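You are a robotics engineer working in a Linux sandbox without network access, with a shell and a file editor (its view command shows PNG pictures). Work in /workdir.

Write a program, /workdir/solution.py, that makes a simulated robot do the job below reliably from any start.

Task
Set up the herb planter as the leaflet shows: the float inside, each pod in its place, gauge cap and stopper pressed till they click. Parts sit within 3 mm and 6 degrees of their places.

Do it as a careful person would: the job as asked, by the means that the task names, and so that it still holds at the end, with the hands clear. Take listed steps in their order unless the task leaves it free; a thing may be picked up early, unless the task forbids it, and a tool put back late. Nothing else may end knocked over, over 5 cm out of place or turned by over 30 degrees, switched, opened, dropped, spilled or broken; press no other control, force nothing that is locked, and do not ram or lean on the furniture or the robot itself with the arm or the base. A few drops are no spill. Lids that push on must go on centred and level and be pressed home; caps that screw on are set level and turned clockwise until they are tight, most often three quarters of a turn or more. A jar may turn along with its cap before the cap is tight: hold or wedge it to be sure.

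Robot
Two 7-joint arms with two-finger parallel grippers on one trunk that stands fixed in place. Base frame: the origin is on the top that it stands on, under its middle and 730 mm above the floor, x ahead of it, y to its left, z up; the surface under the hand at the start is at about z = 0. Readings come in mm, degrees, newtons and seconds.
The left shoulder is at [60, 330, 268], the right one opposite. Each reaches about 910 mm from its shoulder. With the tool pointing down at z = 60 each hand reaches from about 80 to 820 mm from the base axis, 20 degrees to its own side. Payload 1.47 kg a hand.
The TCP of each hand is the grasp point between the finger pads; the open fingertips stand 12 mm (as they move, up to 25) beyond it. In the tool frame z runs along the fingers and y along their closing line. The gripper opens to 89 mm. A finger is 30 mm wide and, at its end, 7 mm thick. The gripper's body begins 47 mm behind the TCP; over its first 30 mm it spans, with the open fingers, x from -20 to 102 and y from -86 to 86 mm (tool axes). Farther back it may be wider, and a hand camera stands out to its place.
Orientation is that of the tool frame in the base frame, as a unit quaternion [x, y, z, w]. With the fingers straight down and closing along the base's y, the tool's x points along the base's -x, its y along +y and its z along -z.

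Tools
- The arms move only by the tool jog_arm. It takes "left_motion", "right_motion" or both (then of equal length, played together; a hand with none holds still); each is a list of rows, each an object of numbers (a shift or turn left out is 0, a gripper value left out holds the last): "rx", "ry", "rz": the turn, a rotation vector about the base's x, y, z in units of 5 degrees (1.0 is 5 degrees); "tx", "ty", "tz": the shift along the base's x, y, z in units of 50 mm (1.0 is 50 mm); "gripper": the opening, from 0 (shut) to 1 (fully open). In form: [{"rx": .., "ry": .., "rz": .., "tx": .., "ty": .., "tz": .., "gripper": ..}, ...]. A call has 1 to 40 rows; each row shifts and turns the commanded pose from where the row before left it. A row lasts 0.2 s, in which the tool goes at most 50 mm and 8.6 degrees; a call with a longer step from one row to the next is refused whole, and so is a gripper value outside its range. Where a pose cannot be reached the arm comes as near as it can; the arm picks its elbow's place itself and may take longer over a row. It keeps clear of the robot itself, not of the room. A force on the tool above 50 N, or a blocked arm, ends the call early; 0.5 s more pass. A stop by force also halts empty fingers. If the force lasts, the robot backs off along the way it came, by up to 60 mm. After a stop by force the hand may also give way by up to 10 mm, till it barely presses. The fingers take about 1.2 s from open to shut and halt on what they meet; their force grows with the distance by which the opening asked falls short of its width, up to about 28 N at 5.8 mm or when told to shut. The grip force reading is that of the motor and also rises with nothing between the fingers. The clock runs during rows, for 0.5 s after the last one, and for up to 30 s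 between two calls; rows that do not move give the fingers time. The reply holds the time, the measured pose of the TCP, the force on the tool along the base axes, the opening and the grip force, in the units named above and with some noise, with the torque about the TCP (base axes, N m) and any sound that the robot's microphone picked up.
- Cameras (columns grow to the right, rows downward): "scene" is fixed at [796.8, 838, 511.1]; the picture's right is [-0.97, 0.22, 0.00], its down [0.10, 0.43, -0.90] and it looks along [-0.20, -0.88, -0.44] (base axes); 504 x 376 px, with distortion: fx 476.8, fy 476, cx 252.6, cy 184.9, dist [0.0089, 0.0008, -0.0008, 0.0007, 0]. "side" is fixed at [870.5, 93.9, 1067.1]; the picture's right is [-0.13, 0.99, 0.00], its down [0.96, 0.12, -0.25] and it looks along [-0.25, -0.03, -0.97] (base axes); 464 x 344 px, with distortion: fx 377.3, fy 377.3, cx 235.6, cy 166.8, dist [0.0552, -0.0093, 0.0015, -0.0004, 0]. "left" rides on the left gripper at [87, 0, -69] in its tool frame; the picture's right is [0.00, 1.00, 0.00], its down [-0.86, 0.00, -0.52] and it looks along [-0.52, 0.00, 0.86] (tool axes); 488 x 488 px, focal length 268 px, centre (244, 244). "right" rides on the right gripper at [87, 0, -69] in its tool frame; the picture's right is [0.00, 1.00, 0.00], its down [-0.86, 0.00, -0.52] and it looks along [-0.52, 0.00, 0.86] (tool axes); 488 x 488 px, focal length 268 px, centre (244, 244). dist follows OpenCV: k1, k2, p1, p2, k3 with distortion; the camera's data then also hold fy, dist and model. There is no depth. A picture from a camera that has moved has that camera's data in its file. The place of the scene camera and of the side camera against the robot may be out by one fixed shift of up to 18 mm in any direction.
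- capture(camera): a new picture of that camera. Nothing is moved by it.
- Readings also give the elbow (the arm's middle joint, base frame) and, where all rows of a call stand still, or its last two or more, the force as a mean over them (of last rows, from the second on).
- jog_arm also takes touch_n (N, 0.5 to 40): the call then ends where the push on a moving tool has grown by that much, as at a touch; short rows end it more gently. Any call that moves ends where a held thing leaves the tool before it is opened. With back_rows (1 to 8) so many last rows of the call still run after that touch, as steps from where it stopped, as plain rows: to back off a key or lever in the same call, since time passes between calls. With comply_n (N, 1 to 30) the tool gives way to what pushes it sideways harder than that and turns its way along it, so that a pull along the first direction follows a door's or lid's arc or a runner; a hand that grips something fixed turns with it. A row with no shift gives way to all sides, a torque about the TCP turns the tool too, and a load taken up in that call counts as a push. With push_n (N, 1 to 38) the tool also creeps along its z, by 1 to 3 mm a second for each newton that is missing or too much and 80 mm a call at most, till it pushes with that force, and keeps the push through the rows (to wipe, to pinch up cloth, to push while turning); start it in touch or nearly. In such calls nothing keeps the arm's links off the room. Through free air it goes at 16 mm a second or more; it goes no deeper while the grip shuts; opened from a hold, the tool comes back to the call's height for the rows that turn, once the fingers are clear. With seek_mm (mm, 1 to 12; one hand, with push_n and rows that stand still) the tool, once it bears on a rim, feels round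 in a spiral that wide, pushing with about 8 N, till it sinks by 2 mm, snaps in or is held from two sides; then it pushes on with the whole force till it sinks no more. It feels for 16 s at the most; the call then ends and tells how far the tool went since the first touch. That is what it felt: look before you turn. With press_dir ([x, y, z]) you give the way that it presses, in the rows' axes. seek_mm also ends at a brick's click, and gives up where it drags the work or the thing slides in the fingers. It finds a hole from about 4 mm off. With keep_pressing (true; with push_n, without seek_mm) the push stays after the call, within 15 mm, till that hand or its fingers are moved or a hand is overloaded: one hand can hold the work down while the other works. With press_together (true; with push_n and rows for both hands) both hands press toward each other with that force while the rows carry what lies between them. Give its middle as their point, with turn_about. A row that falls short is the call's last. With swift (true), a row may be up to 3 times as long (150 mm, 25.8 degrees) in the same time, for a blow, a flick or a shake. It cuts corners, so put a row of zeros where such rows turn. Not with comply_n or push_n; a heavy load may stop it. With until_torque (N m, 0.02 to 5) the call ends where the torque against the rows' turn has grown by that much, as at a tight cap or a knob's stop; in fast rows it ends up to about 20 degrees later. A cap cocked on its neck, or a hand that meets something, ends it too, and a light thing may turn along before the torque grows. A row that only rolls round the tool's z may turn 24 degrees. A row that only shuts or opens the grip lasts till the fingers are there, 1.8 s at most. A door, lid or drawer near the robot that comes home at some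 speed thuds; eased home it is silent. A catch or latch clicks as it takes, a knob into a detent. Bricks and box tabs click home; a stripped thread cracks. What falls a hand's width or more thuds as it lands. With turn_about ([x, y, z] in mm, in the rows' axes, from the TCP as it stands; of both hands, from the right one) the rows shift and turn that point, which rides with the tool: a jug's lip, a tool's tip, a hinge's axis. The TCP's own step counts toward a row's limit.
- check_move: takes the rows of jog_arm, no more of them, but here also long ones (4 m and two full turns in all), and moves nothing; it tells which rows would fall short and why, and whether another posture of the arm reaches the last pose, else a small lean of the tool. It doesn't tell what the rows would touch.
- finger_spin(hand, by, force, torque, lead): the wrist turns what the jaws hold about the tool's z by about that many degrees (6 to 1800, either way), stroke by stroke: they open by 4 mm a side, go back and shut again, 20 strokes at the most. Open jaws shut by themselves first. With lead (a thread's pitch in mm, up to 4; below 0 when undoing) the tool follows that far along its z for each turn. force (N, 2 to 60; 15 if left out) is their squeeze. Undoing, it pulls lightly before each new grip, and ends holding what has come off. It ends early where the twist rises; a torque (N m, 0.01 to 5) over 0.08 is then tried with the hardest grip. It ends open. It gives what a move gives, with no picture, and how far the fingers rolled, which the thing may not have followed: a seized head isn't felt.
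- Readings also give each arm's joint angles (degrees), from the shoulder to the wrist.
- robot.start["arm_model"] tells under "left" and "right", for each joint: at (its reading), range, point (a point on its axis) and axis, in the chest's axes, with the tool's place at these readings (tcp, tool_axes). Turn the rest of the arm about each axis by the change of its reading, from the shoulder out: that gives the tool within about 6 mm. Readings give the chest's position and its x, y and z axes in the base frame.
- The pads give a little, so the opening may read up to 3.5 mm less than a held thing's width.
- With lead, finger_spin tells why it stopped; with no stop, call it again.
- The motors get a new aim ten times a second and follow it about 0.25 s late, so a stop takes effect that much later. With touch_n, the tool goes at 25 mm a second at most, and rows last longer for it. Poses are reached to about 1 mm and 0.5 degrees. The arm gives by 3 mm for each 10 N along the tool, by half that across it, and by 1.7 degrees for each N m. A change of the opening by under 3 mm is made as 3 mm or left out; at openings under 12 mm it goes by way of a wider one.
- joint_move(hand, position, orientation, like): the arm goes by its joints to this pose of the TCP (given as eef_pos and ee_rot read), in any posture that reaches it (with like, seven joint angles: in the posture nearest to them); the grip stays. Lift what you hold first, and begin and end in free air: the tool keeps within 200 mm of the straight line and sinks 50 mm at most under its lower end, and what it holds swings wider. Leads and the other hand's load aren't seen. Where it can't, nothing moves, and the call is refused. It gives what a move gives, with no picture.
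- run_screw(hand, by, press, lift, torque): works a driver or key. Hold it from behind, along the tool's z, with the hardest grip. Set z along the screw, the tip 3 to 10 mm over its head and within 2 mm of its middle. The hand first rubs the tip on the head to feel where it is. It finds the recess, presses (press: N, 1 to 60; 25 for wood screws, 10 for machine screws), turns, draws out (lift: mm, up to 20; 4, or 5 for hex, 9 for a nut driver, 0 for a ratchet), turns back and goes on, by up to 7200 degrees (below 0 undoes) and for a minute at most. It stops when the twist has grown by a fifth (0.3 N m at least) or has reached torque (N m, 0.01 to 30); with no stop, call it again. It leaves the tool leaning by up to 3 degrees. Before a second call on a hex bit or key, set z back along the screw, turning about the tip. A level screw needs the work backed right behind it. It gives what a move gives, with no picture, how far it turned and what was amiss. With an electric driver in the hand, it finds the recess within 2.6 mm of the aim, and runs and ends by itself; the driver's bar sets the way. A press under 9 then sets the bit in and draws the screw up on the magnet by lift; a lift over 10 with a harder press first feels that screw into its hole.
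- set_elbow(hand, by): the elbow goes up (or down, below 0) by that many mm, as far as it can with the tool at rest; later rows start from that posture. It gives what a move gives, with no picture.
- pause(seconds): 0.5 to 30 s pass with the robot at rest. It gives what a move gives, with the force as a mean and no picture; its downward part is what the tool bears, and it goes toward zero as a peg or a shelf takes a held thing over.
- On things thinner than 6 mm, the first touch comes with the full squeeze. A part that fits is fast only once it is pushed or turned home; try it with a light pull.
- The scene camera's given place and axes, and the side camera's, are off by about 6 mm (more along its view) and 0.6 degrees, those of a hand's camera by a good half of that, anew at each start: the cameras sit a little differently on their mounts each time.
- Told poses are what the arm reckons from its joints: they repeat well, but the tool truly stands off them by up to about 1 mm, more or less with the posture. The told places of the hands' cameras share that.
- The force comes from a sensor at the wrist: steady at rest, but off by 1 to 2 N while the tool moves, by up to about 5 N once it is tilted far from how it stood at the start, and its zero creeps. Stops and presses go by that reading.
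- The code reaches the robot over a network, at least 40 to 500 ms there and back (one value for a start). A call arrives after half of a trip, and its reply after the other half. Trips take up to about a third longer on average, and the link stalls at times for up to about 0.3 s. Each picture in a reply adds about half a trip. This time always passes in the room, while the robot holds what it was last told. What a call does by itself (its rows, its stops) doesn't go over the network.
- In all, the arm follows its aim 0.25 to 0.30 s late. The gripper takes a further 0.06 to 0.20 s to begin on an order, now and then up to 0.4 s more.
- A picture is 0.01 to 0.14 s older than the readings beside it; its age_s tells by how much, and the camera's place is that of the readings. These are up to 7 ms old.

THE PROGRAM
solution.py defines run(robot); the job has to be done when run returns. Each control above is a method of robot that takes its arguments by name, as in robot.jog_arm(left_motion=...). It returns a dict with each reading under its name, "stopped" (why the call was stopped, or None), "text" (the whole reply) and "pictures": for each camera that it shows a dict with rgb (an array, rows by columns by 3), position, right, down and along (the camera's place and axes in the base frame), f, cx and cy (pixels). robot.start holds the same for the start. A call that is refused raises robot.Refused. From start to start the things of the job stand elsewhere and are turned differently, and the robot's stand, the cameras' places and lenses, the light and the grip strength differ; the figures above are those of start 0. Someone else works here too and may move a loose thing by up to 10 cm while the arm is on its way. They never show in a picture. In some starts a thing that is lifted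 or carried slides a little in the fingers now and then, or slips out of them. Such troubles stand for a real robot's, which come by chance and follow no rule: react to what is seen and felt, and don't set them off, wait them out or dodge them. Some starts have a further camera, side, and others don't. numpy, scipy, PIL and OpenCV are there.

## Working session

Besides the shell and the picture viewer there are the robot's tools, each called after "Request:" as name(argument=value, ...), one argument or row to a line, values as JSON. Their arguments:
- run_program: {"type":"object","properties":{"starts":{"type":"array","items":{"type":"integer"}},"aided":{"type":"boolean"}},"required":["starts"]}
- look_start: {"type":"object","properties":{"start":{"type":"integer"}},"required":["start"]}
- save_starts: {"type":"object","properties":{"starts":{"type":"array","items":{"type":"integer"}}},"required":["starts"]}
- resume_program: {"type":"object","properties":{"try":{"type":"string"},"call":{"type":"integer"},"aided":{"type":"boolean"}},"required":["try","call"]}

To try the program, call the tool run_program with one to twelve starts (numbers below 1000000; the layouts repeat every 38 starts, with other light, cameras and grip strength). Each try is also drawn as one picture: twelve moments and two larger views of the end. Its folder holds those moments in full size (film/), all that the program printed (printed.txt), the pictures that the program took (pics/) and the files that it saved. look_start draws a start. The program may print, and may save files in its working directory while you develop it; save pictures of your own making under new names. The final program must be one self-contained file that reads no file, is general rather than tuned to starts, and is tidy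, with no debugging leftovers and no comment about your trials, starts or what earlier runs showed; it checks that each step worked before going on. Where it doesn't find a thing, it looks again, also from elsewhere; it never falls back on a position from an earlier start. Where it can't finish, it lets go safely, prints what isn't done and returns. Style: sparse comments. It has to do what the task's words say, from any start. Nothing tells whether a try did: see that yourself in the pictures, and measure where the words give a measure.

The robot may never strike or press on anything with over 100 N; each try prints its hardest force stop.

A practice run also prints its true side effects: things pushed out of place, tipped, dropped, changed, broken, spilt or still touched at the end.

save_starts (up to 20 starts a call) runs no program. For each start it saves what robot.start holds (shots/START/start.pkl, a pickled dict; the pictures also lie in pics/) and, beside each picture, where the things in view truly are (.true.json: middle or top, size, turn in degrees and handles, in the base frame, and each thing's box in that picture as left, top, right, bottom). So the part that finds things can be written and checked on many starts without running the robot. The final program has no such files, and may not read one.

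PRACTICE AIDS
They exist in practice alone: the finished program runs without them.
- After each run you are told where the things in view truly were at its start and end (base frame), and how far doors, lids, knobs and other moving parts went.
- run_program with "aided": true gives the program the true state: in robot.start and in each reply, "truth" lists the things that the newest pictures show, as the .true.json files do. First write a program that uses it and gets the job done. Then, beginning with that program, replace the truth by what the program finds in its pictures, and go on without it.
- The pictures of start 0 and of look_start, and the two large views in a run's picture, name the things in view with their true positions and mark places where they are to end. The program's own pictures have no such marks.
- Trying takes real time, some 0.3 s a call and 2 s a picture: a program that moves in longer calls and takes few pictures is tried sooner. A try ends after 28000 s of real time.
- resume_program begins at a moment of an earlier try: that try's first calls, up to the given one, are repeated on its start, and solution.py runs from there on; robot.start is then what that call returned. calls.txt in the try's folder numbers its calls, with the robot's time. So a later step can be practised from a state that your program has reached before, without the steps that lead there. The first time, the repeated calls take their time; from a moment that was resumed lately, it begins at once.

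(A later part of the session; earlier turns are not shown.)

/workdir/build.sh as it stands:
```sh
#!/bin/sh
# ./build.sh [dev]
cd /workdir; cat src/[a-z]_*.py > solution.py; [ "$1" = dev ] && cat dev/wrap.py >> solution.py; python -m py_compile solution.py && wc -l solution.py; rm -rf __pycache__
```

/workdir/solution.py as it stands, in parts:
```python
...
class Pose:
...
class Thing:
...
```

Request:
run_program(
  starts=[114,119,121,122,130,18,150,115],
  aided=true,
)

```text
start 114: the program crashed; ended at 75 s after 53 calls; force stops 0; side effects: none; picture: runs/015_start114/film.png
truly, at the start (base frame, mm): level float middle [689.0, 38.0, 48.0], turned -155.0 degrees; green planter deck middle [645.0, -290.0, 18.0], turned 90.0 degrees; black net pot middle [544.0, -418.0, 36.0], turned -39.0 degrees; purple basil pod middle [688.0, 155.0, 47.0], turned 174.0 degrees; clear dome middle [605.0, -9.0, 34.0], turned 114.0 degrees; black net pot middle [495.0, -317.0, 36.0], turned 90.0 degrees; yellow mint pod middle [514.0, 391.0, 47.0], turned 173.0 degrees; clear dome middle [547.0, 209.0, 34.0], turned -13.0 degrees; black net pot middle [537.0, -222.0, 36.0], turned 169.0 degrees; orange thyme pod middle [635.0, 87.0, 47.0], turned -60.0 degrees; clear dome middle [633.0, 327.0, 34.0], turned -97.0 degrees; gauge cap middle [733.0, 141.0, 21.0], turned -1.0 degrees; blue filler stopper middle [684.0, 206.0, 19.0], turned -83.0 degrees; herb planter leaflet middle [217.0, -29.0, 133.0], turned 106.0 degrees; white planter tank middle [495.0, -25.0, 38.0], turned 90.0 degrees; brown potting mat middle [585.0, -25.0, 12.0], turned 90.0 degrees
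truly, at the end (base frame, mm): level float middle [689.0, 38.0, 48.0], turned -155.0 degrees; green planter deck middle [645.0, -290.0, 18.0], turned 90.0 degrees; black net pot middle [544.0, -418.0, 36.0], turned -39.0 degrees; purple basil pod middle [688.0, 155.0, 47.0], turned 174.0 degrees; clear dome middle [605.0, -9.0, 34.0], turned 114.0 degrees; black net pot middle [495.0, -317.0, 36.0], turned 90.0 degrees; yellow mint pod middle [514.0, 391.0, 47.0], turned 173.0 degrees; clear dome middle [547.0, 209.0, 34.0], turned -13.0 degrees; black net pot middle [537.0, -222.0, 36.0], turned 169.0 degrees; orange thyme pod middle [635.0, 87.0, 47.0], turned -60.0 degrees; clear dome middle [633.0, 327.0, 34.0], turned -97.0 degrees; gauge cap middle [733.0, 141.0, 21.0], turned -1.0 degrees; blue filler stopper middle [684.0, 206.0, 19.0], turned -83.0 degrees
Traceback (most recent call last):
  File "solution.py", line 1732, in run
    try: _run(robot)
         ~~~~^^^^^^^
  File "solution.py", line 1633, in run
    job.work()
    ~~~~~~~~^^
  File "solution.py", line 1613, in work
    self.act()
    ~~~~~~~~^^
  File "solution.py", line 1674, in g
    try: r = f(self, *a, **k)
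             ~^^^^^^^^^^^^^^^
  File "solution.py", line 1596, in act
    self.get_bearings()
    ~~~~~~~~~~~~~~~~~^^
  File "solution.py", line 1674, in g
    try: r = f(self, *a, **k)
             ~^^^^^^^^^^^^^^^
  File "solution.py", line 1359, in get_bearings
    scene.take_stock(pictures)
    ~~~~~~~~~~~~~~~~^^^^^^^^^^
  File "solution.py", line 1002, in take_stock
    deck_height = self.seat(DECK_STEP).pose.p[2]
                  ~~~~~~~~~^^^^^^^^^^^
  File "solution.py", line 860, in seat
    part, at, height, _ = self.steps[k]
    ^^^^^^^^^^^^^^^^^^^
ValueError: too many values to unpack (expected 4)

start 119: the program crashed; ended at 90 s after 53 calls; force stops 0; side effects: none; picture: runs/015_start119/film.png
truly, at the start (base frame, mm): level float middle [665.0, 29.0, 48.0], turned 25.0 degrees; green planter deck middle [645.0, -190.0, 18.0], turned 90.0 degrees; black net pot middle [527.0, -295.0, 36.0], turned -73.0 degrees; purple basil pod middle [544.0, 386.0, 47.0], turned 86.0 degrees; clear dome middle [634.0, 93.0, 34.0], turned 6.0 degrees; black net pot middle [550.0, -210.0, 36.0], turned 168.0 degrees; yellow mint pod middle [357.0, 169.0, 16.0], turned 119.0 degrees; clear dome middle [536.0, 303.0, 34.0], turned -100.0 degrees; black net pot middle [495.0, -129.0, 36.0], turned 90.0 degrees; orange thyme pod middle [604.0, 257.0, 47.0], turned 23.0 degrees; clear dome middle [604.0, 467.0, 34.0], turned -94.0 degrees; gauge cap middle [668.0, 177.0, 21.0], turned -112.0 degrees; blue filler stopper middle [730.0, 120.0, 19.0], turned 102.0 degrees; white planter tank middle [495.0, 75.0, 38.0], turned 90.0 degrees; herb planter leaflet middle [229.0, -22.0, 133.0], turned 103.0 degrees; brown potting mat middle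 [585.0, 75.0, 12.0], turned 90.0 degrees
truly, at the end (base frame, mm): level float middle [665.0, 29.0, 48.0], turned 25.0 degrees; green planter deck middle [645.0, -190.0, 18.0], turned 90.0 degrees; black net pot middle [527.0, -295.0, 36.0], turned -73.0 degrees; purple basil pod middle [544.0, 386.0, 47.0], turned 86.0 degrees; clear dome middle [634.0, 93.0, 34.0], turned 6.0 degrees; black net pot middle [550.0, -210.0, 36.0], turned 168.0 degrees; yellow mint pod middle [357.0, 169.0, 16.0], turned 119.0 degrees; clear dome middle [536.0, 303.0, 34.0], turned -100.0 degrees; black net pot middle [495.0, -129.0, 36.0], turned 90.0 degrees; orange thyme pod middle [604.0, 257.0, 47.0], turned 23.0 degrees; clear dome middle [604.0, 467.0, 34.0], turned -94.0 degrees; gauge cap middle [668.0, 177.0, 21.0], turned -112.0 degrees; blue filler stopper middle [730.0, 120.0, 19.0], turned 102.0 degrees
Traceback (most recent call last):
  File "solution.py", line 1732, in run
    try: _run(robot)
         ~~~~^^^^^^^
  File "solution.py", line 1633, in run
    job.work()
    ~~~~~~~~^^
  File "solution.py", line 1613, in work
    self.act()
    ~~~~~~~~^^
  File "solution.py", line 1674, in g
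    try: r = f(self, *a, **k)
             ~^^^^^^^^^^^^^^^
  File "solution.py", line 1596, in act
    self.get_bearings()
    ~~~~~~~~~~~~~~~~~^^
  File "solution.py", line 1674, in g
    try: r = f(self, *a, **k)
             ~^^^^^^^^^^^^^^^
  File "solution.py", line 1359, in get_bearings
    scene.take_stock(pictures)
    ~~~~~~~~~~~~~~~~^^^^^^^^^^
  File "solution.py", line 1002, in take_stock
    deck_height = self.seat(DECK_STEP).pose.p[2]
                  ~~~~~~~~~^^^^^^^^^^^
  File "solution.py", line 860, in seat
    part, at, height, _ = self.steps[k]
    ^^^^^^^^^^^^^^^^^^^
ValueError: too many values to unpack (expected 4)

start 121: the program crashed; ended at 91 s after 53 calls; force stops 0; side effects: none; picture: runs/015_start121/film.png
truly, at the start (base frame, mm): level float middle [692.0, 101.0, 48.0], turned -52.0 degrees; green planter deck middle [649.0, -325.0, 18.0], turned -91.0 degrees; black net pot middle [527.0, -400.0, 36.0], turned -108.0 degrees; purple basil pod middle [532.0, 295.0, 47.0], turned -98.0 degrees; clear dome middle [546.0, 232.0, 34.0], turned -20.0 degrees; black net pot middle [495.0, -317.0, 36.0], turned 90.0 degrees; yellow mint pod middle [388.0, 269.0, 39.0], turned 76.0 degrees; clear dome middle [622.0, 227.0, 34.0], turned 87.0 degrees; black net pot middle [495.0, -229.0, 36.0], turned 90.0 degrees; orange thyme pod middle [616.0, 70.0, 47.0], turned -170.0 degrees; clear dome middle [717.0, 381.0, 34.0], turned 113.0 degrees; gauge cap middle [711.0, 257.0, 21.0], turned 82.0 degrees; blue filler stopper middle [692.0, -13.0, 19.0], turned 107.0 degrees; herb planter leaflet middle [243.0, -116.0, 133.0], turned 89.0 degrees; white planter tank middle [495.0, -25.0, 38.0], turned 90.0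 degrees; brown potting mat middle [585.0, -25.0, 12.0], turned 90.0 degrees
truly, at the end (base frame, mm): level float middle [692.0, 101.0, 48.0], turned -52.0 degrees; green planter deck middle [649.0, -325.0, 18.0], turned -91.0 degrees; black net pot middle [527.0, -400.0, 36.0], turned -108.0 degrees; purple basil pod middle [532.0, 295.0, 47.0], turned -98.0 degrees; clear dome middle [546.0, 232.0, 34.0], turned -20.0 degrees; black net pot middle [495.0, -317.0, 36.0], turned 90.0 degrees; yellow mint pod middle [388.0, 269.0, 39.0], turned 76.0 degrees; clear dome middle [622.0, 227.0, 34.0], turned 87.0 degrees; black net pot middle [495.0, -229.0, 36.0], turned 90.0 degrees; orange thyme pod middle [616.0, 70.0, 47.0], turned -170.0 degrees; clear dome middle [717.0, 381.0, 34.0], turned 113.0 degrees; gauge cap middle [711.0, 257.0, 21.0], turned 82.0 degrees; blue filler stopper middle [692.0, -13.0, 19.0], turned 107.0 degrees; herb planter leaflet middle [243.0, -116.0, 133.0], turned 89.0 degrees; platter middle [390.0, -345.0, -127.0], turned 90.0 degrees
Traceback (most recent call last):
  File "solution.py", line 1732, in run
    try: _run(robot)
         ~~~~^^^^^^^
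  File "solution.py", line 1633, in run
    job.work()
    ~~~~~~~~^^
  File "solution.py", line 1613, in work
    self.act()
    ~~~~~~~~^^
  File "solution.py", line 1674, in g
    try: r = f(self, *a, **k)
             ~^^^^^^^^^^^^^^^
  File "solution.py", line 1596, in act
    self.get_bearings()
    ~~~~~~~~~~~~~~~~~^^
  File "solution.py", line 1674, in g
    try: r = f(self, *a, **k)
             ~^^^^^^^^^^^^^^^
  File "solution.py", line 1359, in get_bearings
    scene.take_stock(pictures)
    ~~~~~~~~~~~~~~~~^^^^^^^^^^
  File "solution.py", line 1002, in take_stock
    deck_height = self.seat(DECK_STEP).pose.p[2]
                  ~~~~~~~~~^^^^^^^^^^^
  File "solution.py", line 860, in seat
    part, at, height, _ = self.steps[k]
    ^^^^^^^^^^^^^^^^^^^
ValueError: too many values to unpack (expected 4)

start 122: the program crashed; ended at 99 s after 53 calls; force stops 0; side effects: none; picture: runs/015_start122/film.png
truly, at the start (base frame, mm): level float middle [703.0, -90.0, 48.0], turned -95.0 degrees; green planter deck middle [645.0, -290.0, 18.0], turned 90.0 degrees; black net pot middle [491.0, -424.0, 36.0], turned -42.0 degrees; purple basil pod middle [711.0, 102.0, 47.0], turned 75.0 degrees; clear dome middle [582.0, 154.0, 34.0], turned -175.0 degrees; black net pot middle [495.0, -317.0, 36.0], turned 90.0 degrees; yellow mint pod middle [369.0, 372.0, 16.0], turned -94.0 degrees; clear dome middle [605.0, 238.0, 34.0], turned 143.0 degrees; black net pot middle [464.0, -221.0, 36.0], turned 142.0 degrees; orange thyme pod middle [496.0, 154.0, 47.0], turned -45.0 degrees; clear dome middle [686.0, 407.0, 31.0], turned 14.0 degrees; gauge cap middle [740.0, -28.0, 21.0], turned 118.0 degrees; blue filler stopper middle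 [667.0, 163.0, 19.0], turned 127.0 degrees; herb planter leaflet middle [255.0, -90.0, 133.0], turned 81.0 degrees; white planter tank middle [495.0, -25.0, 38.0], turned 90.0 degrees; brown potting mat middle [585.0, -25.0, 12.0], turned 90.0 degrees
truly, at the end (base frame, mm): level float middle [703.0, -90.0, 48.0], turned -95.0 degrees; green planter deck middle [645.0, -290.0, 18.0], turned 90.0 degrees; black net pot middle [491.0, -424.0, 36.0], turned -42.0 degrees; purple basil pod middle [711.0, 102.0, 47.0], turned 75.0 degrees; clear dome middle [582.0, 154.0, 34.0], turned -175.0 degrees; black net pot middle [495.0, -317.0, 36.0], turned 90.0 degrees; yellow mint pod middle [369.0, 372.0, 16.0], turned -94.0 degrees; clear dome middle [605.0, 238.0, 34.0], turned 143.0 degrees; black net pot middle [464.0, -221.0, 36.0], turned 142.0 degrees; orange thyme pod middle [496.0, 154.0, 47.0], turned -45.0 degrees; clear dome middle [686.0, 407.0, 31.0], turned 14.0 degrees; gauge cap middle [740.0, -28.0, 21.0], turned 118.0 degrees; blue filler stopper middle [667.0, 163.0, 19.0], turned 127.0 degrees; herb planter leaflet middle [255.0, -90.0, 133.0], turned 81.0 degrees
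Traceback (most recent call last):
  File "solution.py", line 1732, in run
    try: _run(robot)
         ~~~~^^^^^^^
  File "solution.py", line 1633, in run
    job.work()
    ~~~~~~~~^^
  File "solution.py", line 1613, in work
    self.act()
    ~~~~~~~~^^
  File "solution.py", line 1674, in g
    try: r = f(self, *a, **k)
             ~^^^^^^^^^^^^^^^
  File "solution.py", line 1596, in act
    self.get_bearings()
    ~~~~~~~~~~~~~~~~~^^
  File "solution.py", line 1674, in g
    try: r = f(self, *a, **k)
             ~^^^^^^^^^^^^^^^
  File "solution.py", line 1359, in get_bearings
    scene.take_stock(pictures)
    ~~~~~~~~~~~~~~~~^^^^^^^^^^
  File "solution.py", line 1002, in take_stock
    deck_height = self.seat(DECK_STEP).pose.p[2]
                  ~~~~~~~~~^^^^^^^^^^^
  File "solution.py", line 860, in seat
    part, at, height, _ = self.steps[k]
    ^^^^^^^^^^^^^^^^^^^
ValueError: too many values to unpack (expected 4)

start 130: the program crashed; ended at 90 s after 53 calls; force stops 0; side effects: none; picture: runs/015_start130/film.png
truly, at the start (base frame, mm): level float middle [709.0, 85.0, 48.0], turned -34.0 degrees; green planter deck middle [634.0, -190.0, 18.0], turned -81.0 degrees; black net pot middle [495.0, -305.0, 36.0], turned 90.0 degrees; purple basil pod middle [607.0, 371.0, 47.0], turned -65.0 degrees; clear dome middle [593.0, 97.0, 34.0], turned 154.0 degrees; black net pot middle [486.0, -229.0, 36.0], turned -14.0 degrees; yellow mint pod middle [357.0, 303.0, 39.0], turned -147.0 degrees; clear dome middle [600.0, 286.0, 34.0], turned -111.0 degrees; black net pot middle [495.0, -129.0, 36.0], turned 90.0 degrees; orange thyme pod middle [504.0, 264.0, 47.0], turned 136.0 degrees; clear dome middle [760.0, 187.0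, 32.0], turned -178.0 degrees; gauge cap middle [712.0, 349.0, 21.0], turned -78.0 degrees; blue filler stopper middle [651.0, -18.0, 19.0], turned 81.0 degrees; white planter tank middle [495.0, 75.0, 38.0], turned 90.0 degrees; herb planter leaflet middle [227.0, 15.0, 133.0], turned 75.0 degrees; brown potting mat middle [585.0, 75.0, 12.0], turned 90.0 degrees
truly, at the end (base frame, mm): level float middle [709.0, 85.0, 48.0], turned -34.0 degrees; green planter deck middle [634.0, -190.0, 18.0], turned -81.0 degrees; black net pot middle [495.0, -305.0, 36.0], turned 90.0 degrees; purple basil pod middle [607.0, 371.0, 47.0], turned -65.0 degrees; clear dome middle [593.0, 97.0, 34.0], turned 154.0 degrees; black net pot middle [486.0, -229.0, 36.0], turned -14.0 degrees; yellow mint pod middle [357.0, 303.0, 39.0], turned -147.0 degrees; clear dome middle [600.0, 286.0, 34.0], turned -111.0 degrees; black net pot middle [495.0, -129.0, 36.0], turned 90.0 degrees; orange thyme pod middle [504.0, 264.0, 47.0], turned 136.0 degrees; clear dome middle [760.0, 187.0, 32.0], turned -178.0 degrees; gauge cap middle [712.0, 349.0, 21.0], turned -78.0 degrees; blue filler stopper middle [651.0, -18.0, 19.0], turned 81.0 degrees
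Traceback (most recent call last):
  File "solution.py", line 1732, in run
    try: _run(robot)
         ~~~~^^^^^^^
  File "solution.py", line 1633, in run
    job.work()
    ~~~~~~~~^^
  File "solution.py", line 1613, in work
    self.act()
    ~~~~~~~~^^
  File "solution.py", line 1674, in g
    try: r = f(self, *a, **k)
             ~^^^^^^^^^^^^^^^
  File "solution.py", line 1596, in act
    self.get_bearings()
    ~~~~~~~~~~~~~~~~~^^
  File "solution.py", line 1674, in g
    try: r = f(self, *a, **k)
             ~^^^^^^^^^^^^^^^
  File "solution.py", line 1359, in get_bearings
    scene.take_stock(pictures)
    ~~~~~~~~~~~~~~~~^^^^^^^^^^
  File "solution.py", line 1002, in take_stock
    deck_height = self.seat(DECK_STEP).pose.p[2]
                  ~~~~~~~~~^^^^^^^^^^^
  File "solution.py", line 860, in seat
    part, at, height, _ = self.steps[k]
    ^^^^^^^^^^^^^^^^^^^
ValueError: too many values to unpack (expected 4)

start 18: the program crashed; ended at 76 s after 53 calls; force stops 0; side effects: none; picture: runs/015_start18/film.png
truly, at the start (base frame, mm): level float middle [681.0, 97.0, 48.0], turned -65.0 degrees; green planter deck middle [645.0, -290.0, 18.0], turned 90.0 degrees; black net pot middle [528.0, -395.0, 36.0], turned -122.0 degrees; purple basil pod middle [441.0, 192.0, 47.0], turned 134.0 degrees; clear dome middle [552.0, 199.0, 34.0], turned 72.0 degrees; black net pot middle [488.0, -288.0, 36.0], turned -107.0 degrees; yellow mint pod middle [429.0, 269.0, 47.0], turned -66.0 degrees; clear dome middle [625.0, 265.0, 34.0], turned 90.0 degrees; black net pot middle [617.0, 67.0, 36.0], turned -78.0 degrees; orange thyme pod middle [581.0, -50.0, 47.0], turned -174.0 degrees; clear dome middle [585.0, 407.0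, 31.0], turned 153.0 degrees; gauge cap middle [655.0, 4.0, 21.0], turned 171.0 degrees; blue filler stopper middle [690.0, 218.0, 19.0], turned -143.0 degrees; herb planter leaflet middle [234.0, -95.0, 133.0], turned 92.0 degrees; white planter tank middle [495.0, -25.0, 38.0], turned 90.0 degrees; brown potting mat middle [585.0, -25.0, 12.0], turned 90.0 degrees
truly, at the end (base frame, mm): level float middle [681.0, 97.0, 48.0], turned -65.0 degrees; green planter deck middle [645.0, -290.0, 18.0], turned 90.0 degrees; black net pot middle [528.0, -395.0, 36.0], turned -122.0 degrees; purple basil pod middle [441.0, 192.0, 47.0], turned 134.0 degrees; clear dome middle [552.0, 199.0, 34.0], turned 72.0 degrees; black net pot middle [488.0, -288.0, 36.0], turned -107.0 degrees; yellow mint pod middle [429.0, 269.0, 47.0], turned -66.0 degrees; clear dome middle [625.0, 265.0, 34.0], turned 90.0 degrees; black net pot middle [617.0, 67.0, 36.0], turned -78.0 degrees; orange thyme pod middle [581.0, -50.0, 47.0], turned -174.0 degrees; clear dome middle [585.0, 407.0, 31.0], turned 153.0 degrees; gauge cap middle [655.0, 4.0, 21.0], turned 171.0 degrees; blue filler stopper middle [690.0, 218.0, 19.0], turned -143.0 degrees; herb planter leaflet middle [234.0, -95.0, 133.0], turned 92.0 degrees
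Traceback (most recent call last):
  File "solution.py", line 1732, in run
    try: _run(robot)
         ~~~~^^^^^^^
  File "solution.py", line 1633, in run
    job.work()
    ~~~~~~~~^^
  File "solution.py", line 1613, in work
    self.act()
    ~~~~~~~~^^
  File "solution.py", line 1674, in g
    try: r = f(self, *a, **k)
             ~^^^^^^^^^^^^^^^
  File "solution.py", line 1596, in act
    self.get_bearings()
    ~~~~~~~~~~~~~~~~~^^
  File "solution.py", line 1674, in g
    try: r = f(self, *a, **k)
             ~^^^^^^^^^^^^^^^
  File "solution.py", line 1359, in get_bearings
    scene.take_stock(pictures)
    ~~~~~~~~~~~~~~~~^^^^^^^^^^
  File "solution.py", line 1002, in take_stock
    deck_height = self.seat(DECK_STEP).pose.p[2]
                  ~~~~~~~~~^^^^^^^^^^^
  File "solution.py", line 860, in seat
    part, at, height, _ = self.steps[k]
    ^^^^^^^^^^^^^^^^^^^
ValueError: too many values to unpack (expected 4)

start 150: the program crashed; ended at 91 s after 53 calls; force stops 0; side effects: none; picture: runs/015_start150/film.png
truly, at the start (base frame, mm): level float middle [691.0, -197.0, 48.0], turned -53.0 degrees; green planter deck middle [610.0, -329.0, 18.0], turned -91.0 degrees; black net pot middle [499.0, -390.0, 36.0], turned 77.0 degrees; purple basil pod middle [687.0, 207.0, 47.0], turned -33.0 degrees; clear dome middle [637.0, -80.0, 34.0], turned -82.0 degrees; black net pot middle [480.0, -298.0, 36.0], turned -3.0 degrees; yellow mint pod middle [274.0, 271.0, 39.0], turned -125.0 degrees; clear dome middle [606.0, 233.0, 34.0], turned 64.0 degrees; black net pot middle [495.0, -229.0, 36.0], turned 90.0 degrees; orange thyme pod middle [480.0, 210.0, 47.0], turned 90.0 degrees; clear dome middle [695.0, 353.0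, 34.0], turned -105.0 degrees; gauge cap middle [711.0, 123.0, 21.0], turned 23.0 degrees; blue filler stopper middle [659.0, 39.0, 19.0], turned 121.0 degrees; white planter tank middle [495.0, -25.0, 38.0], turned 90.0 degrees; herb planter leaflet middle [277.0, -108.0, 133.0], turned 83.0 degrees; brown potting mat middle [585.0, -25.0, 12.0], turned 90.0 degrees
truly, at the end (base frame, mm): level float middle [691.0, -197.0, 48.0], turned -53.0 degrees; green planter deck middle [610.0, -329.0, 18.0], turned -91.0 degrees; black net pot middle [499.0, -390.0, 36.0], turned 77.0 degrees; purple basil pod middle [687.0, 207.0, 47.0], turned -33.0 degrees; clear dome middle [637.0, -80.0, 34.0], turned -82.0 degrees; black net pot middle [480.0, -298.0, 36.0], turned -3.0 degrees; yellow mint pod middle [274.0, 271.0, 39.0], turned -125.0 degrees; clear dome middle [606.0, 233.0, 34.0], turned 64.0 degrees; black net pot middle [495.0, -229.0, 36.0], turned 90.0 degrees; orange thyme pod middle [480.0, 210.0, 47.0], turned 90.0 degrees; clear dome middle [695.0, 353.0, 34.0], turned -105.0 degrees; gauge cap middle [711.0, 123.0, 21.0], turned 23.0 degrees; blue filler stopper middle [659.0, 39.0, 19.0], turned 121.0 degrees; herb planter leaflet middle [277.0, -108.0, 133.0], turned 83.0 degrees
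Traceback (most recent call last):
  File "solution.py", line 1732, in run
    try: _run(robot)
         ~~~~^^^^^^^
  File "solution.py", line 1633, in run
    job.work()
    ~~~~~~~~^^
  File "solution.py", line 1613, in work
    self.act()
    ~~~~~~~~^^
  File "solution.py", line 1674, in g
    try: r = f(self, *a, **k)
             ~^^^^^^^^^^^^^^^
  File "solution.py", line 1596, in act
    self.get_bearings()
    ~~~~~~~~~~~~~~~~~^^
  File "solution.py", line 1674, in g
    try: r = f(self, *a, **k)
             ~^^^^^^^^^^^^^^^
  File "solution.py", line 1359, in get_bearings
    scene.take_stock(pictures)
    ~~~~~~~~~~~~~~~~^^^^^^^^^^
  File "solution.py", line 1002, in take_stock
    deck_height = self.seat(DECK_STEP).pose.p[2]
                  ~~~~~~~~~^^^^^^^^^^^
  File "solution.py", line 860, in seat
    part, at, height, _ = self.steps[k]
    ^^^^^^^^^^^^^^^^^^^
ValueError: too many values to unpack (expected 4)

start 115: the program crashed; ended at 94 s after 53 calls; force stops 0; side effects: none; picture: runs/015_start115/film.png
truly, at the start (base frame, mm): level float middle [707.0, -70.0, 48.0], turned 44.0 degrees; green planter deck middle [645.0, -290.0, 18.0], turned 90.0 degrees; black net pot middle [542.0, -432.0, 36.0], turned -148.0 degrees; purple basil pod middle [480.0, 270.0, 47.0], turned 90.0 degrees; clear dome middle [634.0, 114.0, 34.0], turned -61.0 degrees; black net pot middle [512.0, -290.0, 36.0], turned 148.0 degrees; yellow mint pod middle [441.0, 348.0, 47.0], turned 85.0 degrees; clear dome middle [553.0, 246.0, 34.0], turned 95.0 degrees; black net pot middle [635.0, -96.0, 36.0], turned 6.0 degrees; orange thyme pod middle [597.0, 26.0, 47.0], turned 29.0 degrees; clear dome middle [660.0, 355.0, 34.0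], turned -57.0 degrees; gauge cap middle [717.0, 130.0, 21.0], turned -66.0 degrees; blue filler stopper middle [710.0, -4.0, 19.0], turned -1.0 degrees; herb planter leaflet middle [261.0, -147.0, 133.0], turned 100.0 degrees; white planter tank middle [495.0, -25.0, 38.0], turned 90.0 degrees; brown potting mat middle [585.0, -25.0, 12.0], turned 90.0 degrees
truly, at the end (base frame, mm): level float middle [707.0, -70.0, 48.0], turned 44.0 degrees; green planter deck middle [645.0, -290.0, 18.0], turned 90.0 degrees; black net pot middle [542.0, -432.0, 36.0], turned -148.0 degrees; purple basil pod middle [480.0, 270.0, 47.0], turned 90.0 degrees; clear dome middle [634.0, 114.0, 34.0], turned -61.0 degrees; black net pot middle [512.0, -290.0, 36.0], turned 148.0 degrees; yellow mint pod middle [441.0, 348.0, 47.0], turned 85.0 degrees; clear dome middle [553.0, 246.0, 34.0], turned 95.0 degrees; black net pot middle [635.0, -96.0, 36.0], turned 6.0 degrees; orange thyme pod middle [597.0, 26.0, 47.0], turned 29.0 degrees; clear dome middle [660.0, 355.0, 34.0], turned -57.0 degrees; gauge cap middle [717.0, 130.0, 21.0], turned -66.0 degrees; blue filler stopper middle [710.0, -4.0, 19.0], turned -1.0 degrees; herb planter leaflet middle [261.0, -147.0, 133.0], turned 100.0 degrees
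Traceback (most recent call last):
  File "solution.py", line 1732, in run
    try: _run(robot)
         ~~~~^^^^^^^
  File "solution.py", line 1633, in run
    job.work()
    ~~~~~~~~^^
  File "solution.py", line 1613, in work
    self.act()
    ~~~~~~~~^^
  File "solution.py", line 1674, in g
    try: r = f(self, *a, **k)
             ~^^^^^^^^^^^^^^^
  File "solution.py", line 1596, in act
    self.get_bearings()
    ~~~~~~~~~~~~~~~~~^^
  File "solution.py", line 1674, in g
    try: r = f(self, *a, **k)
             ~^^^^^^^^^^^^^^^
  File "solution.py", line 1359, in get_bearings
    scene.take_stock(pictures)
    ~~~~~~~~~~~~~~~~^^^^^^^^^^
  File "solution.py", line 1002, in take_stock
    deck_height = self.seat(DECK_STEP).pose.p[2]
                  ~~~~~~~~~^^^^^^^^^^^
  File "solution.py", line 860, in seat
    part, at, height, _ = self.steps[k]
    ^^^^^^^^^^^^^^^^^^^
ValueError: too many values to unpack (expected 4)
```

```bash
cd /workdir; python - <<'E'
s=open('src/d_scene.py').read()
s=s.replace('''        part, at, height, _ = self.steps[k]
        return Thing(part, self.tank.pose @ Pose((*at, height)))''','''        step = self.steps[k]
        return Thing(step.part, self.tank.pose @ Pose((*step.at, step.height)))''')
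open('src/d_scene.py','w').write(s)
E
./build.sh dev; python -m pyflakes solution.py 2>&1 | head; rm -rf runs/015_*
```

```text
1734 solution.py
python3.13: No module named pyflakes
```

Request:
run_program(
  starts=[18],
  aided=true,
)

```text
start 18: the program ran to its end; ended at 1111 s after 675 calls; force stops 0; side effects: none; picture: runs/016_start18/film.png
truly, at the start (base frame, mm): level float middle [681.0, 97.0, 48.0], turned -65.0 degrees; green planter deck middle [645.0, -290.0, 18.0], turned 90.0 degrees; black net pot middle [528.0, -395.0, 36.0], turned -122.0 degrees; purple basil pod middle [441.0, 192.0, 47.0], turned 134.0 degrees; clear dome middle [552.0, 199.0, 34.0], turned 72.0 degrees; black net pot middle [488.0, -288.0, 36.0], turned -107.0 degrees; yellow mint pod middle [429.0, 269.0, 47.0], turned -66.0 degrees; clear dome middle [625.0, 265.0, 34.0], turned 90.0 degrees; black net pot middle [617.0, 67.0, 36.0], turned -78.0 degrees; orange thyme pod middle [581.0, -50.0, 47.0], turned -174.0 degrees; clear dome middle [585.0, 407.0, 31.0], turned 153.0 degrees; gauge cap middle [655.0, 4.0, 21.0], turned 171.0 degrees; blue filler stopper middle [690.0, 218.0, 19.0], turned -143.0 degrees; herb planter leaflet middle [234.0, -95.0, 133.0], turned 92.0 degrees; white planter tank middle [495.0, -25.0, 38.0], turned 90.0 degrees; brown potting mat middle [585.0, -25.0, 12.0], turned 90.0 degrees
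truly, at the end (base frame, mm): level float middle [474.0, -133.0, 53.0], turned -100.0 degrees; green planter deck middle [496.0, -25.0, 70.0], turned 90.0 degrees; black net pot middle [496.0, -76.0, 58.0], turned -53.0 degrees; purple basil pod middle [496.0, -77.0, 73.0], turned 123.0 degrees; clear dome middle [496.0, -75.0, 101.0], turned 25.0 degrees; black net pot middle [497.0, -8.0, 58.0], turned -98.0 degrees; yellow mint pod middle [496.0, -8.0, 73.0], turned -76.0 degrees; clear dome middle [497.0, -8.0, 101.0], turned 80.0 degrees; black net pot middle [497.0, 62.0, 58.0], turned -91.0 degrees; orange thyme pod middle [497.0, 63.0, 73.0], turned 138.0 degrees; clear dome middle [498.0, 62.0, 101.0], turned 123.0 degrees; gauge cap middle [474.0, -133.0, 89.0], turned 78.0 degrees; blue filler stopper middle [516.0, -133.0, 77.0], turned -153.0 degrees; herb planter leaflet middle [234.0, -95.0, 133.0], turned 92.0 degrees
Trying again: the thyme pod does not go in
The planter is set up.
```

```bash
cd /workdir; grep -v '^       ' runs/016_start18/trace.txt | cut -c1-170 | sed -n '18,$p' | grep -v 'confirm q\|held w'
```

```text
  96     load q0.49 d [-0.1  0.   0.2] turn [ 0. -0. -0.] err[-0.3 -0.1  0.6]
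  96     planter q0.76 d [-0.1  0.1 -0. ] -0.04 err[-0.   0.4 -0.
  98     load q0.54 d [-0.2 -0.   0.1] turn [ 0.   0.1 -0. ] err[-0.8  0.4  0.2]
  98     planter q0.80 d [-0.1  0.3 -0. ] 0.02 err[-0.1  0.6 -0.
 100     jog_arm {'touch_n': 4} [0.2 0.1 0.1] F [-0.7  0.   0.8] w37.5 stopped in row 19 (right hand): touch 
 100     let go [0.3 0.1 0.1] tilt 0.2
 114     planter q0.63 d [ 0.5  0.4 -0. ] -0.04 err[-0.6  1.  -0.
 114 == step 2 gauge cap t=198 real 190 cpu 54
 121 take gauge cap@[653.7   1.1  20.7] t90 q0.52 err[-0.3 -0.9 -0.3] left lean 8->0 twist -9->-29 gap 17 to [577.8 307.1  20.7] t90
 133     load q0.37 d [ 0.  -0.1 -0.6] turn [ 0. -0. -0.] err[-0.4 -1.7  0.1]
 135     jog_arm {'touch_n': 4} [574.8 309.7  37.4] F [-1.2  0.   0.9] w25.5 stopped in row 14 (left hand): touch 
 135     let go [592.5 298.   21.4] tilt 90.0
 138 == step 2 gauge cap t=241 real 236 cpu 58
 145 take gauge cap@[578.  308.6  20.7] t90 q0.55 err[-0.  -0.4 -0.3] left lean 45->45 twist -28->88 gap 8 to [685. 360.  25.] t0
 158     load q0.49 d [-3.2  0.   3.1] turn [-0.  -9.1  0. ] err[ 0.4 -1.7 -1.2]
 160     jog_arm {'touch_n': 4} [684.1 378.4  41.9] F [-0.4  0.   1.8] w25.2 stopped in row 14 (left hand): touch 
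 160     let go [685.1 359.4   8.6] tilt 0.2
 163 == step 2 gauge cap t=286 real 286 cpu 61
 170 take gauge cap@[684.8 363.2  25. ] t0 q0.31 err[-0.2 -0.8 -0. ] left lean 0->0 twist -30->18 gap 20 
 182     load q0.41 d [-0.   0.1 -0.3] turn [ 0. -0.  0.] err[ 0.2 -0.5  0.8]
 182     planter q0.67 d [-0.4 -0.9  0. ] 0.12 err[-1.1  0.1  0.
 184     load q0.41 d [0.  0.1 0.3] turn [ 0. -0.  0.] err[ 0.  -0.3 -0. ]
 184     planter q0.68 d [ 0.1 -0.   0. ] 0.01 err[-0.9  0.1  0.
 186     jog_arm {'touch_n': 4} [ 0.4 -0.6  1.3] F [-0.8  0.3  1.4] w25.5 stopped in row 17 (left hand): touch 
 186     let go [ 0.4 -0.4  1.3] tilt 0.2
 195     planter q0.55 d [ 0.2  1.3 -0. ] 0.06 err[-0.7  1.4 -0.
 200     planter q0.54 d [ 0.1 -0.7  0. ] -0.07 err[-0.7  0.7  0.
 202     jog_arm {'touch_n': 3} [ 473.5 -131.7  131. ] F [-0.5  0.   0.3] w0.0 stopped in row 7 (right hand): touch 
 203     jog_arm {'push_n': 14} [ 472.8 -132.1  129.7] F [-1.5  1.1 15.4] w0.0 None snap
 204     pressed {2}
 204 == step 3 stopper t=350 real 346 cpu 64
 212 take stopper@[690.1 217.3  18.5] t0 q0.71 err[ 0.1 -0.7 -0.5] left lean 0->0 twist 10->35 gap 20 
 224     load q0.69 d [-0.   0.   0.4] turn [-0.  0.  0.] err[-0.4 -0.3 -0.2]
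 224     planter q0.64 d [-0.1 -1.4  0. ] 0.31 err[ 0.2 -0.7  0.
 226     load q0.56 d [ 0.   0.1 -0.3] turn [-0.  0.  0.] err[-0.3 -0.4  0.2]
 226     planter q0.60 d [-0.1  0.1  0. ] 0.11 err[ 0.1 -0.6  0.
 228     jog_arm {'touch_n': 4} [-0.3 -0.   4.1] F [-0.3 -0.2  0.3] w29.7 stopped in row 6 (left hand): touch 
 230     jog_arm {'touch_n': 4} [ 1.7 -0.6  6.4] F [-0.3 -0.3  1. ] w29.7 stopped in row 3 (left hand): touch 
 232     jog_arm {'touch_n': 4} [-1.4  0.1  1.6] F [-0.4  0.2  0.8] w29.7 stopped in row 6 (left hand): touch 
 232     let go [-1.4  0.   1.6] tilt 0.1
 243     planter q0.56 d [-0.2  1.9 -0. ] -0.61 err[-0.1  1.3 -0.
 248     planter q0.65 d [-0.5 -0.4  0. ] 0.66 err[-0.6  0.9  0.
 250     jog_arm {'touch_n': 3} [ 515.7 -131.5  112.1] F [-0.3  0.1  0.3] w0.0 stopped in row 7 (right hand): touch 
 251     jog_arm {'push_n': 14} [ 515.9 -131.6  111.7] F [-1.8 -0.3 16.4] w0.0 None 
 252     jog_arm {'push_n': 22} [ 515.5 -131.9  110.6] F [-1.3 -0.8 23.6] w0.0 None snap
 253     pressed {2, 3}
 253 == step 4 net pot t=427 real 415 cpu 67
 260 take net pot@[ 527.7 -394.5   35.5] t0 q0.66 err[-0.3  0.5 -0.5] right lean 0->0 twist 8->40 gap 20 
 272     load q0.54 d [0.  0.1 0.5] turn [-0. -0. -0.] err[-0.8  0.2 -0.8]
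 272     planter q0.67 d [ 0.6 -0.  -0. ] -0.69 err[ 0.1  0.9 -0.
 274     load q0.46 d [-2.6  0.   0.4] turn [ 0.  -3.3  0. ] err[-0.7 -1.  -1.3]
 274     planter q0.68 d [ 0.  -0.1 -0. ] -0.02 err[ 0.1  0.7 -0.
 276     jog_arm {'touch_n': 4} [ 0.4 -0.1 -1.1] F [0.  0.  0.1] w42.9 stopped in row 29 (right hand): touch 
 276     let go [ 0.3 -0.3 -1.1] tilt 0.2
 286     planter q0.59 d [-0.2  0.6 -0. ] 0.07 err[-0.1  1.3 -0.
 286 == step 5 net pot t=478 real 455 cpu 70
 290 take net pot@[ 487.6 -287.6   35.5] t0 q0.66 err[-0.4  0.4 -0.5] right lean 0->0 twist 39->18 gap 20 
 302     load q0.53 d [ 0.  -0.1  0.7] turn [-0.  0.  0.] err[-0.4  0.6 -0.1]
 302     planter q0.68 d [ 0.5 -0.6 -0. ] 0.12 err[ 0.4  0.7 -0.
 304     load q0.41 d [ 0.   0.  -0.2] turn [ 0.  0. -0.] err[-0.4  0.1 -0.2]
 304     planter q0.69 d [ 0.1 -0.2 -0. ] 0.02 err[ 0.5  0.5 -0.
 306     jog_arm {'touch_n': 4} [ 0.3 -0.1 -0.5] F [-0.4 -0.1  0.1] w42.9 stopped in row 29 (right hand): touch 
 306     let go [ 0.4 -0.2 -0.5] tilt 0.1
 316     planter q0.69 d [-0.1  0.8 -0. ] -0.05 err[ 0.4  1.3 -0.
 316 == step 6 net pot t=527 real 494 cpu 73
 323 take net pot@[616.8  66.1  35.5] t0 q0.60 err[-0.2 -0.9 -0.5] left lean 0->0 twist -20->-24 gap 20 
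 335     load q0.58 d [ 0.   0.1 -0.7] turn [0. 0. 0.] err[-0.5 -0.6  0.5]
 335     planter q0.62 d [-0.3 -1.7  0. ] -0.09 err[ 0.1 -0.4  0.
 337     load q0.41 d [ 0.  -0.   0.3] turn [-0. -0. -0.] err[-0.7 -1.4  0.9]
 337     planter q0.66 d [ 0.1 -0.1  0. ] 0.03 err[ 0.2 -0.5  0.
 339     jog_arm {'touch_n': 4} [ 0.8 -0.5  0.9] F [-1.1 -0.2  1.6] w42.9 stopped in row 29 (left hand): touch 
 339     let go [ 0.8 -0.4  0.9] tilt 0.2
 349     planter q0.76 d [0.1 0.8 0. ] 0.09 err[0.2 0.2 0.
 349 == step 7 basil pod t=578 real 533 cpu 76
 353 take basil pod@[440.8 191.2  47. ] t0 q0.61 err[-0.2 -0.8 -0. ] left lean 0->0 twist -40->-27 gap 20 
 365     load q0.42 d [0.  0.1 0.6] turn [-0.  0.  0.] err[-0.2 -0.2 -1.1]
 365     planter q0.60 d [-0.2 -1.   0. ] -0.08 err[ 0.  -0.7  0.
 367     load q0.35 d [ 0.  -0.   0.3] turn [-0.  0.  0.] err[-0.5  0.1 -1.1]
 367     planter q0.62 d [ 0.2 -0.1  0. ] 0.02 err[ 0.2 -0.8  0.
 369     jog_arm {'touch_n': 4} [ 1.5 -0.7 -0.8] F [-0.6  0.1  1.4] w32.1 stopped in row 34 (left hand): touch 
 369     let go [ 1.3 -0.8 -0.8] tilt 0.2
 378     planter q0.67 d [ 0.   1.1 -0. ] -0.04 err[ 0.2  0.3 -0.
 378 == step 8 mint pod t=628 real 578 cpu 79
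 385 take mint pod@[428.7 268.4  47. ] t0 q0.58 err[-0.3 -0.6 -0. ] left lean 0->0 twist -21->-2 gap 20 
 397     load q0.53 d [ 0.  -0.   0.7] turn [ 0. -0.  0.] err[-0.9 -0.3 -0.9]
 397     planter q0.58 d [ 0.  -0.9  0. ] 0.16 err[ 0.3 -0.6  0.
 399     load q0.36 d [-0.   0.  -0.9] turn [0. 0. 0.] err[ 0.  -0.6 -0.2]
 399     planter q0.61 d [0.  0.1 0. ] -0.02 err[ 0.3 -0.5  0.
 401     jog_arm {'touch_n': 4} [ 0.6 -1.2 -0.2] F [-0.6  0.   1.4] w32.1 stopped in row 34 (left hand): touch 
 401     let go [ 0.5 -1.3 -0.2] tilt 0.1
 410     planter q0.74 d [ 0.1  1.1 -0. ] -0.12 err[ 0.3  0.6 -0.
 410 == step 9 thyme pod t=682 real 625 cpu 83
 414 take thyme pod@[580.9 -49.6  47. ] t0 q0.52 err[-0.1  0.4 -0. ] left lean 6->6 twist 36->21 gap 19 
 427     load q0.42 d [-0.  -0.1 -1.1] turn [ 0. -0.  0.] err[-0.4 -0.5  1. ]
 427     planter q0.61 d [-0.  -0.7  0. ] 0.02 err[ 0.3 -0.1  0.
 429     load q0.60 d [-27.7   0.    7.1] turn [  0.  -26.9   0. ] err[ -9.5   0.6 -13. ]
 429     planter q0.63 d [ 0.1 -0.2  0. ] -0.01 err[ 0.4 -0.3  0.
 431     jog_arm {'touch_n': 4} [-0.5 -0.2 32.9] F [-0.8  0.3  1.9] w32.1 stopped in row 15 (left hand): touch 
 433     jog_arm {'touch_n': 4} [ 1.2  0.4 33.7] F [-1.   0.5  1.9] w32.1 stopped in row 4 (left hand): touch 
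 435     jog_arm {'touch_n': 4} [-1.  -0.  32.7] F [-1.2  0.7  1.9] w32.1 stopped in row 5 (left hand): touch 
 437     jog_arm {'touch_n': 4} [ 0.3  0.8 33.7] F [-1.4  0.4  1.7] w32.1 stopped in row 3 (left hand): touch 
 439     jog_arm {'touch_n': 4} [-0.4 -0.8 32.9] F [-0.8  0.9  1.5] w32.1 stopped in row 4 (left hand): touch 
 441     jog_arm {'touch_n': 4} [-0.1  1.  33.2] F [-1.1  1.1  1.5] w32.1 stopped in row 4 (left hand): touch 
 443     jog_arm {'touch_n': 4} [ 0.4 -1.2 33.2] F [-1.  1.  2.] w32.1 stopped in row 4 (left hand): touch 
 445     jog_arm {'touch_n': 4} [ 1.7 -0.  33.7] F [-1.5  0.5  2.3] w32.1 stopped in row 4 (left hand): touch 
 447     jog_arm {'touch_n': 4} [-1.7  0.1 32.1] F [-1.5  0.7  1.8] w32.1 stopped in row 5 (left hand): touch 
 449     jog_arm {'touch_n': 4} [ 1.5  2.1 33.8] F [-0.7 -0.1  2. ] w32.1 stopped in row 2 (left hand): touch 
 451     jog_arm {'touch_n': 4} [-1.2 -1.7 32.8] F [-0.6  0.7  1.7] w32.1 stopped in row 5 (left hand): touch 
 453     jog_arm {'touch_n': 4} [-0.9  2.  32.8] F [-1.3  0.5  2. ] w32.1 stopped in row 4 (left hand): touch 
 455     jog_arm {'touch_n': 4} [ 0.9 -2.  33.3] F [-1.   0.9  1.9] w32.1 stopped in row 4 (left hand): touch 
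 455 NOT IN
 457     load q0.59 d [-0.   0.  -0.9] turn [ 0. -0.  0.] err[ -3.9  -0.7 -15.2]
 457     planter q0.74 d [-1.4 -0.3 -0. ] -0.09 err[-2.  -0.6 -0.
 459     load q0.60 d [-0.  -0.   0.4] turn [-0. -0. -0.] err[ -3.9  -0.1 -15.1]
 459     planter q0.79 d [-0.  -0.1 -0. ] 0.00 err[-2.  -0.7 -0.
 461     jog_arm {'touch_n': 4} [ 0.1 -0.6 32.7] F [-0.7  0.4  2.4] w32.1 stopped in row 15 (left hand): touch 
 463     jog_arm {'touch_n': 4} [ 1.1  0.2 33.1] F [-0.8  0.5  2. ] w32.1 stopped in row 4 (left hand): touch 
 465     jog_arm {'touch_n': 4} [-1.  -0.3 32.4] F [-1.3  0.5  2. ] w32.1 stopped in row 5 (left hand): touch 
 467     jog_arm {'touch_n': 4} [ 0.9  1.4 33.4] F [-1.   0.7  1.8] w32.1 stopped in row 3 (left hand): touch 
 469     jog_arm {'touch_n': 4} [-0.6 -1.  32.7] F [-0.7  0.7  1.8] w32.1 stopped in row 4 (left hand): touch 
 471     jog_arm {'touch_n': 4} [-0.4  1.4 32.7] F [-1.   0.3  1.9] w32.1 stopped in row 4 (left hand): touch 
 473     jog_arm {'touch_n': 4} [ 0.8 -1.6 33.2] F [-0.4  0.8  2. ] w32.1 stopped in row 4 (left hand): touch 
 475     jog_arm {'touch_n': 4} [ 1.7 -0.7 33.4] F [-1.3  0.4  1.9] w32.1 stopped in row 4 (left hand): touch 
 477     jog_arm {'touch_n': 4} [-1.9  0.9 31.7] F [-0.3  0.1  1.7] w32.1 stopped in row 5 (left hand): touch 
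 479     jog_arm {'touch_n': 4} [ 1.3  1.6 33.3] F [-1.3  0.3  1.9] w32.1 stopped in row 3 (left hand): touch 
 481     jog_arm {'touch_n': 4} [-1.  -1.7 32.8] F [-0.6  0.4  1.5] w32.1 stopped in row 4 (left hand): touch 
 483     jog_arm {'touch_n': 4} [-0.8  2.2 32.9] F [-0.8  0.4  1.7] w32.1 stopped in row 4 (left hand): touch 
 485     jog_arm {'touch_n': 4} [ 0.2 -2.3 33.1] F [-1.2  1.1  1.8] w32.1 stopped in row 4 (left hand): touch 
 485 NOT IN
 486 SETBACK the thyme pod does not go in
 486 recover
 489     load q0.54 d [-0.  -0.1  0.3] turn [-0. -0. -0.] err[ -2.3   1.1 -15.5]
 491     let go [655.  105.    4.5] tilt 0.3
 522     planter q0.59 d [ 1.4  0.3 -0. ] 0.11 err[-0.6 -0.4 -0.
 522 stock 
 522 == step 9 thyme pod t=847 real 846 cpu 90
 527 take thyme pod@[659.7  98.9  47. ] t0 q0.60 err[-0.3 -1.1 -0. ] left lean 0->0 twist -15->-4 gap 20 
 539     load q0.50 d [-0.   0.1  0. ] turn [ 0. -0.  0.] err[ 0.2 -0.1  0. ]
 539     planter q0.60 d [0.4 0.1 0. ] 0.04 err[-0.2 -0.2  0.
 541     load q0.36 d [-0.   0.   0.5] turn [0. 0. 0.] err[-0.1 -0.7  0.2]
 541     planter q0.64 d [-0.  -0.1  0. ] -0.01 err[-0.2 -0.3  0.
 543     jog_arm {'touch_n': 4} [ 0.8  0.1 -0.2] F [-0.5  0.1  1.5] w32.1 stopped in row 34 (left hand): touch 
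 543     let go [ 0.7 -0.1 -0.2] tilt 0.1
 553     planter q0.75 d [-0.2 -0.1 -0. ] -0.02 err[-0.5 -0.4 -0.
 553 == step 10 dome t=900 real 896 cpu 93
 557 take dome@[551.7 198.   33.5] t0 q0.66 err[-0.3 -1.  -0.5] left lean 0->0 twist -15->-37 gap 18 
 569     load q0.35 d [-0.  -0.  -1.3] turn [ 0. -0.  0.] err[-1.2 -1.9 -0.6]
 569     planter q0.48 d [-0.1 -0.9  0. ] -0.15 err[-0.5 -1.4  0.
 571     load q0.46 d [ 1.6 -0.  -4.5] turn [ 0.   1.1 -0. ] err[-0.7 -3.3  3.9]
 571     planter q0.48 d [-0.   0.1  0. ] 0.08 err[-0.5 -1.3  0.
 573     jog_arm {'touch_n': 4} [-0.2 -0.4  3.9] F [0.1 0.3 1.5] w49.2 stopped in row 26 (left hand): touch 
 573     let go [-0.2 -0.4  3.9] tilt 0.1
 582     planter q0.64 d [ 0.1  1.7 -0. ] -0.01 err[-0.4  0.4 -0.
 582 == step 11 dome t=950 real 954 cpu 96
 589 take dome@[625.3 264.3  33.5] t0 q0.67 err[ 0.3 -0.7 -0.5] left lean 0->0 twist -38->-17 gap 20 
 601     load q0.55 d [-2.4  0.1  4.8] turn [-0.  -0.4  0. ] err[-0.9  1.  -4.5]
 601     planter q0.52 d [ 0.2 -1.   0. ] 0.08 err[-0.2 -0.6  0.
 603     load q0.57 d [-0.   0.1 -0.1] turn [-0. -0. -0.] err[-1.6  1.3 -4.4]
 603     planter q0.52 d [-0.1  0.   0. ] -0.02 err[-0.4 -0.6  0.
 605     jog_arm {'touch_n': 4} [ 0.5 -0.7  5.9] F [0.  0.1 1.4] w47.1 stopped in row 24 (left hand): touch 
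 607     jog_arm {'touch_n': 4} [ 0.7 -0.4  6.1] F [-0.4  0.8  1.5] w47.1 stopped in row 4 (left hand): touch 
 609     let go [-0.2  1.  -2.3] tilt 0.3
 618     planter q0.66 d [-0.1  1.1 -0. ] 0.00 err[-0.4  0.5 -0.
 618 == step 12 dome t=1010 real 1025 cpu 99
 625 take dome@[585.3 407.1  32.6] t20 q0.55 err[0.3 0.1 1.6] left lean 20->0 twist -41->-29 gap 20 
 637     load q0.46 d [-2.   0.   4.5] turn [-0.  -0.6 -0. ] err[-0.9  1.2 -3.8]
 637     planter q0.65 d [ 0.3 -0.7  0. ] 0.01 err[-0.2 -0.2  0.
 639     load q0.48 d [ 0. -0.  0.] turn [0. 0. 0.] err[-1.2  1.9 -3.7]
 639     planter q0.66 d [-0.  0.  0.] 0.01 err[-0.2 -0.1  0.
 641     let go [ 0.3  0.4 -3.6] tilt 0.2
 651     planter q0.66 d [-0.1  0.1 -0. ] 0.03 err[-0.3 -0.  -0.
 651 == inspect
 656     planter q0.62 d [-0.1 -0.4 -0. ] -0.11 err[-0.4 -0.4 -0.
 660     planter q0.54 d [ 0.5  0.1 -0. ] -0.11 err[ 0.1 -0.3 -0.
 664     planter q0.63 d [-0.5  0.4 -0. ] 0.12 err[-0.4  0.1 -0.
 668     planter q0.65 d [ 0.   0.4 -0. ] 0.04 err[-0.3  0.5 -0.
 673     planter q0.65 d [ 0.1 -0.5 -0. ] 0.05 err[-0.2  0.  -0.
 675 end t=1111 real 1125 cpu 107
```

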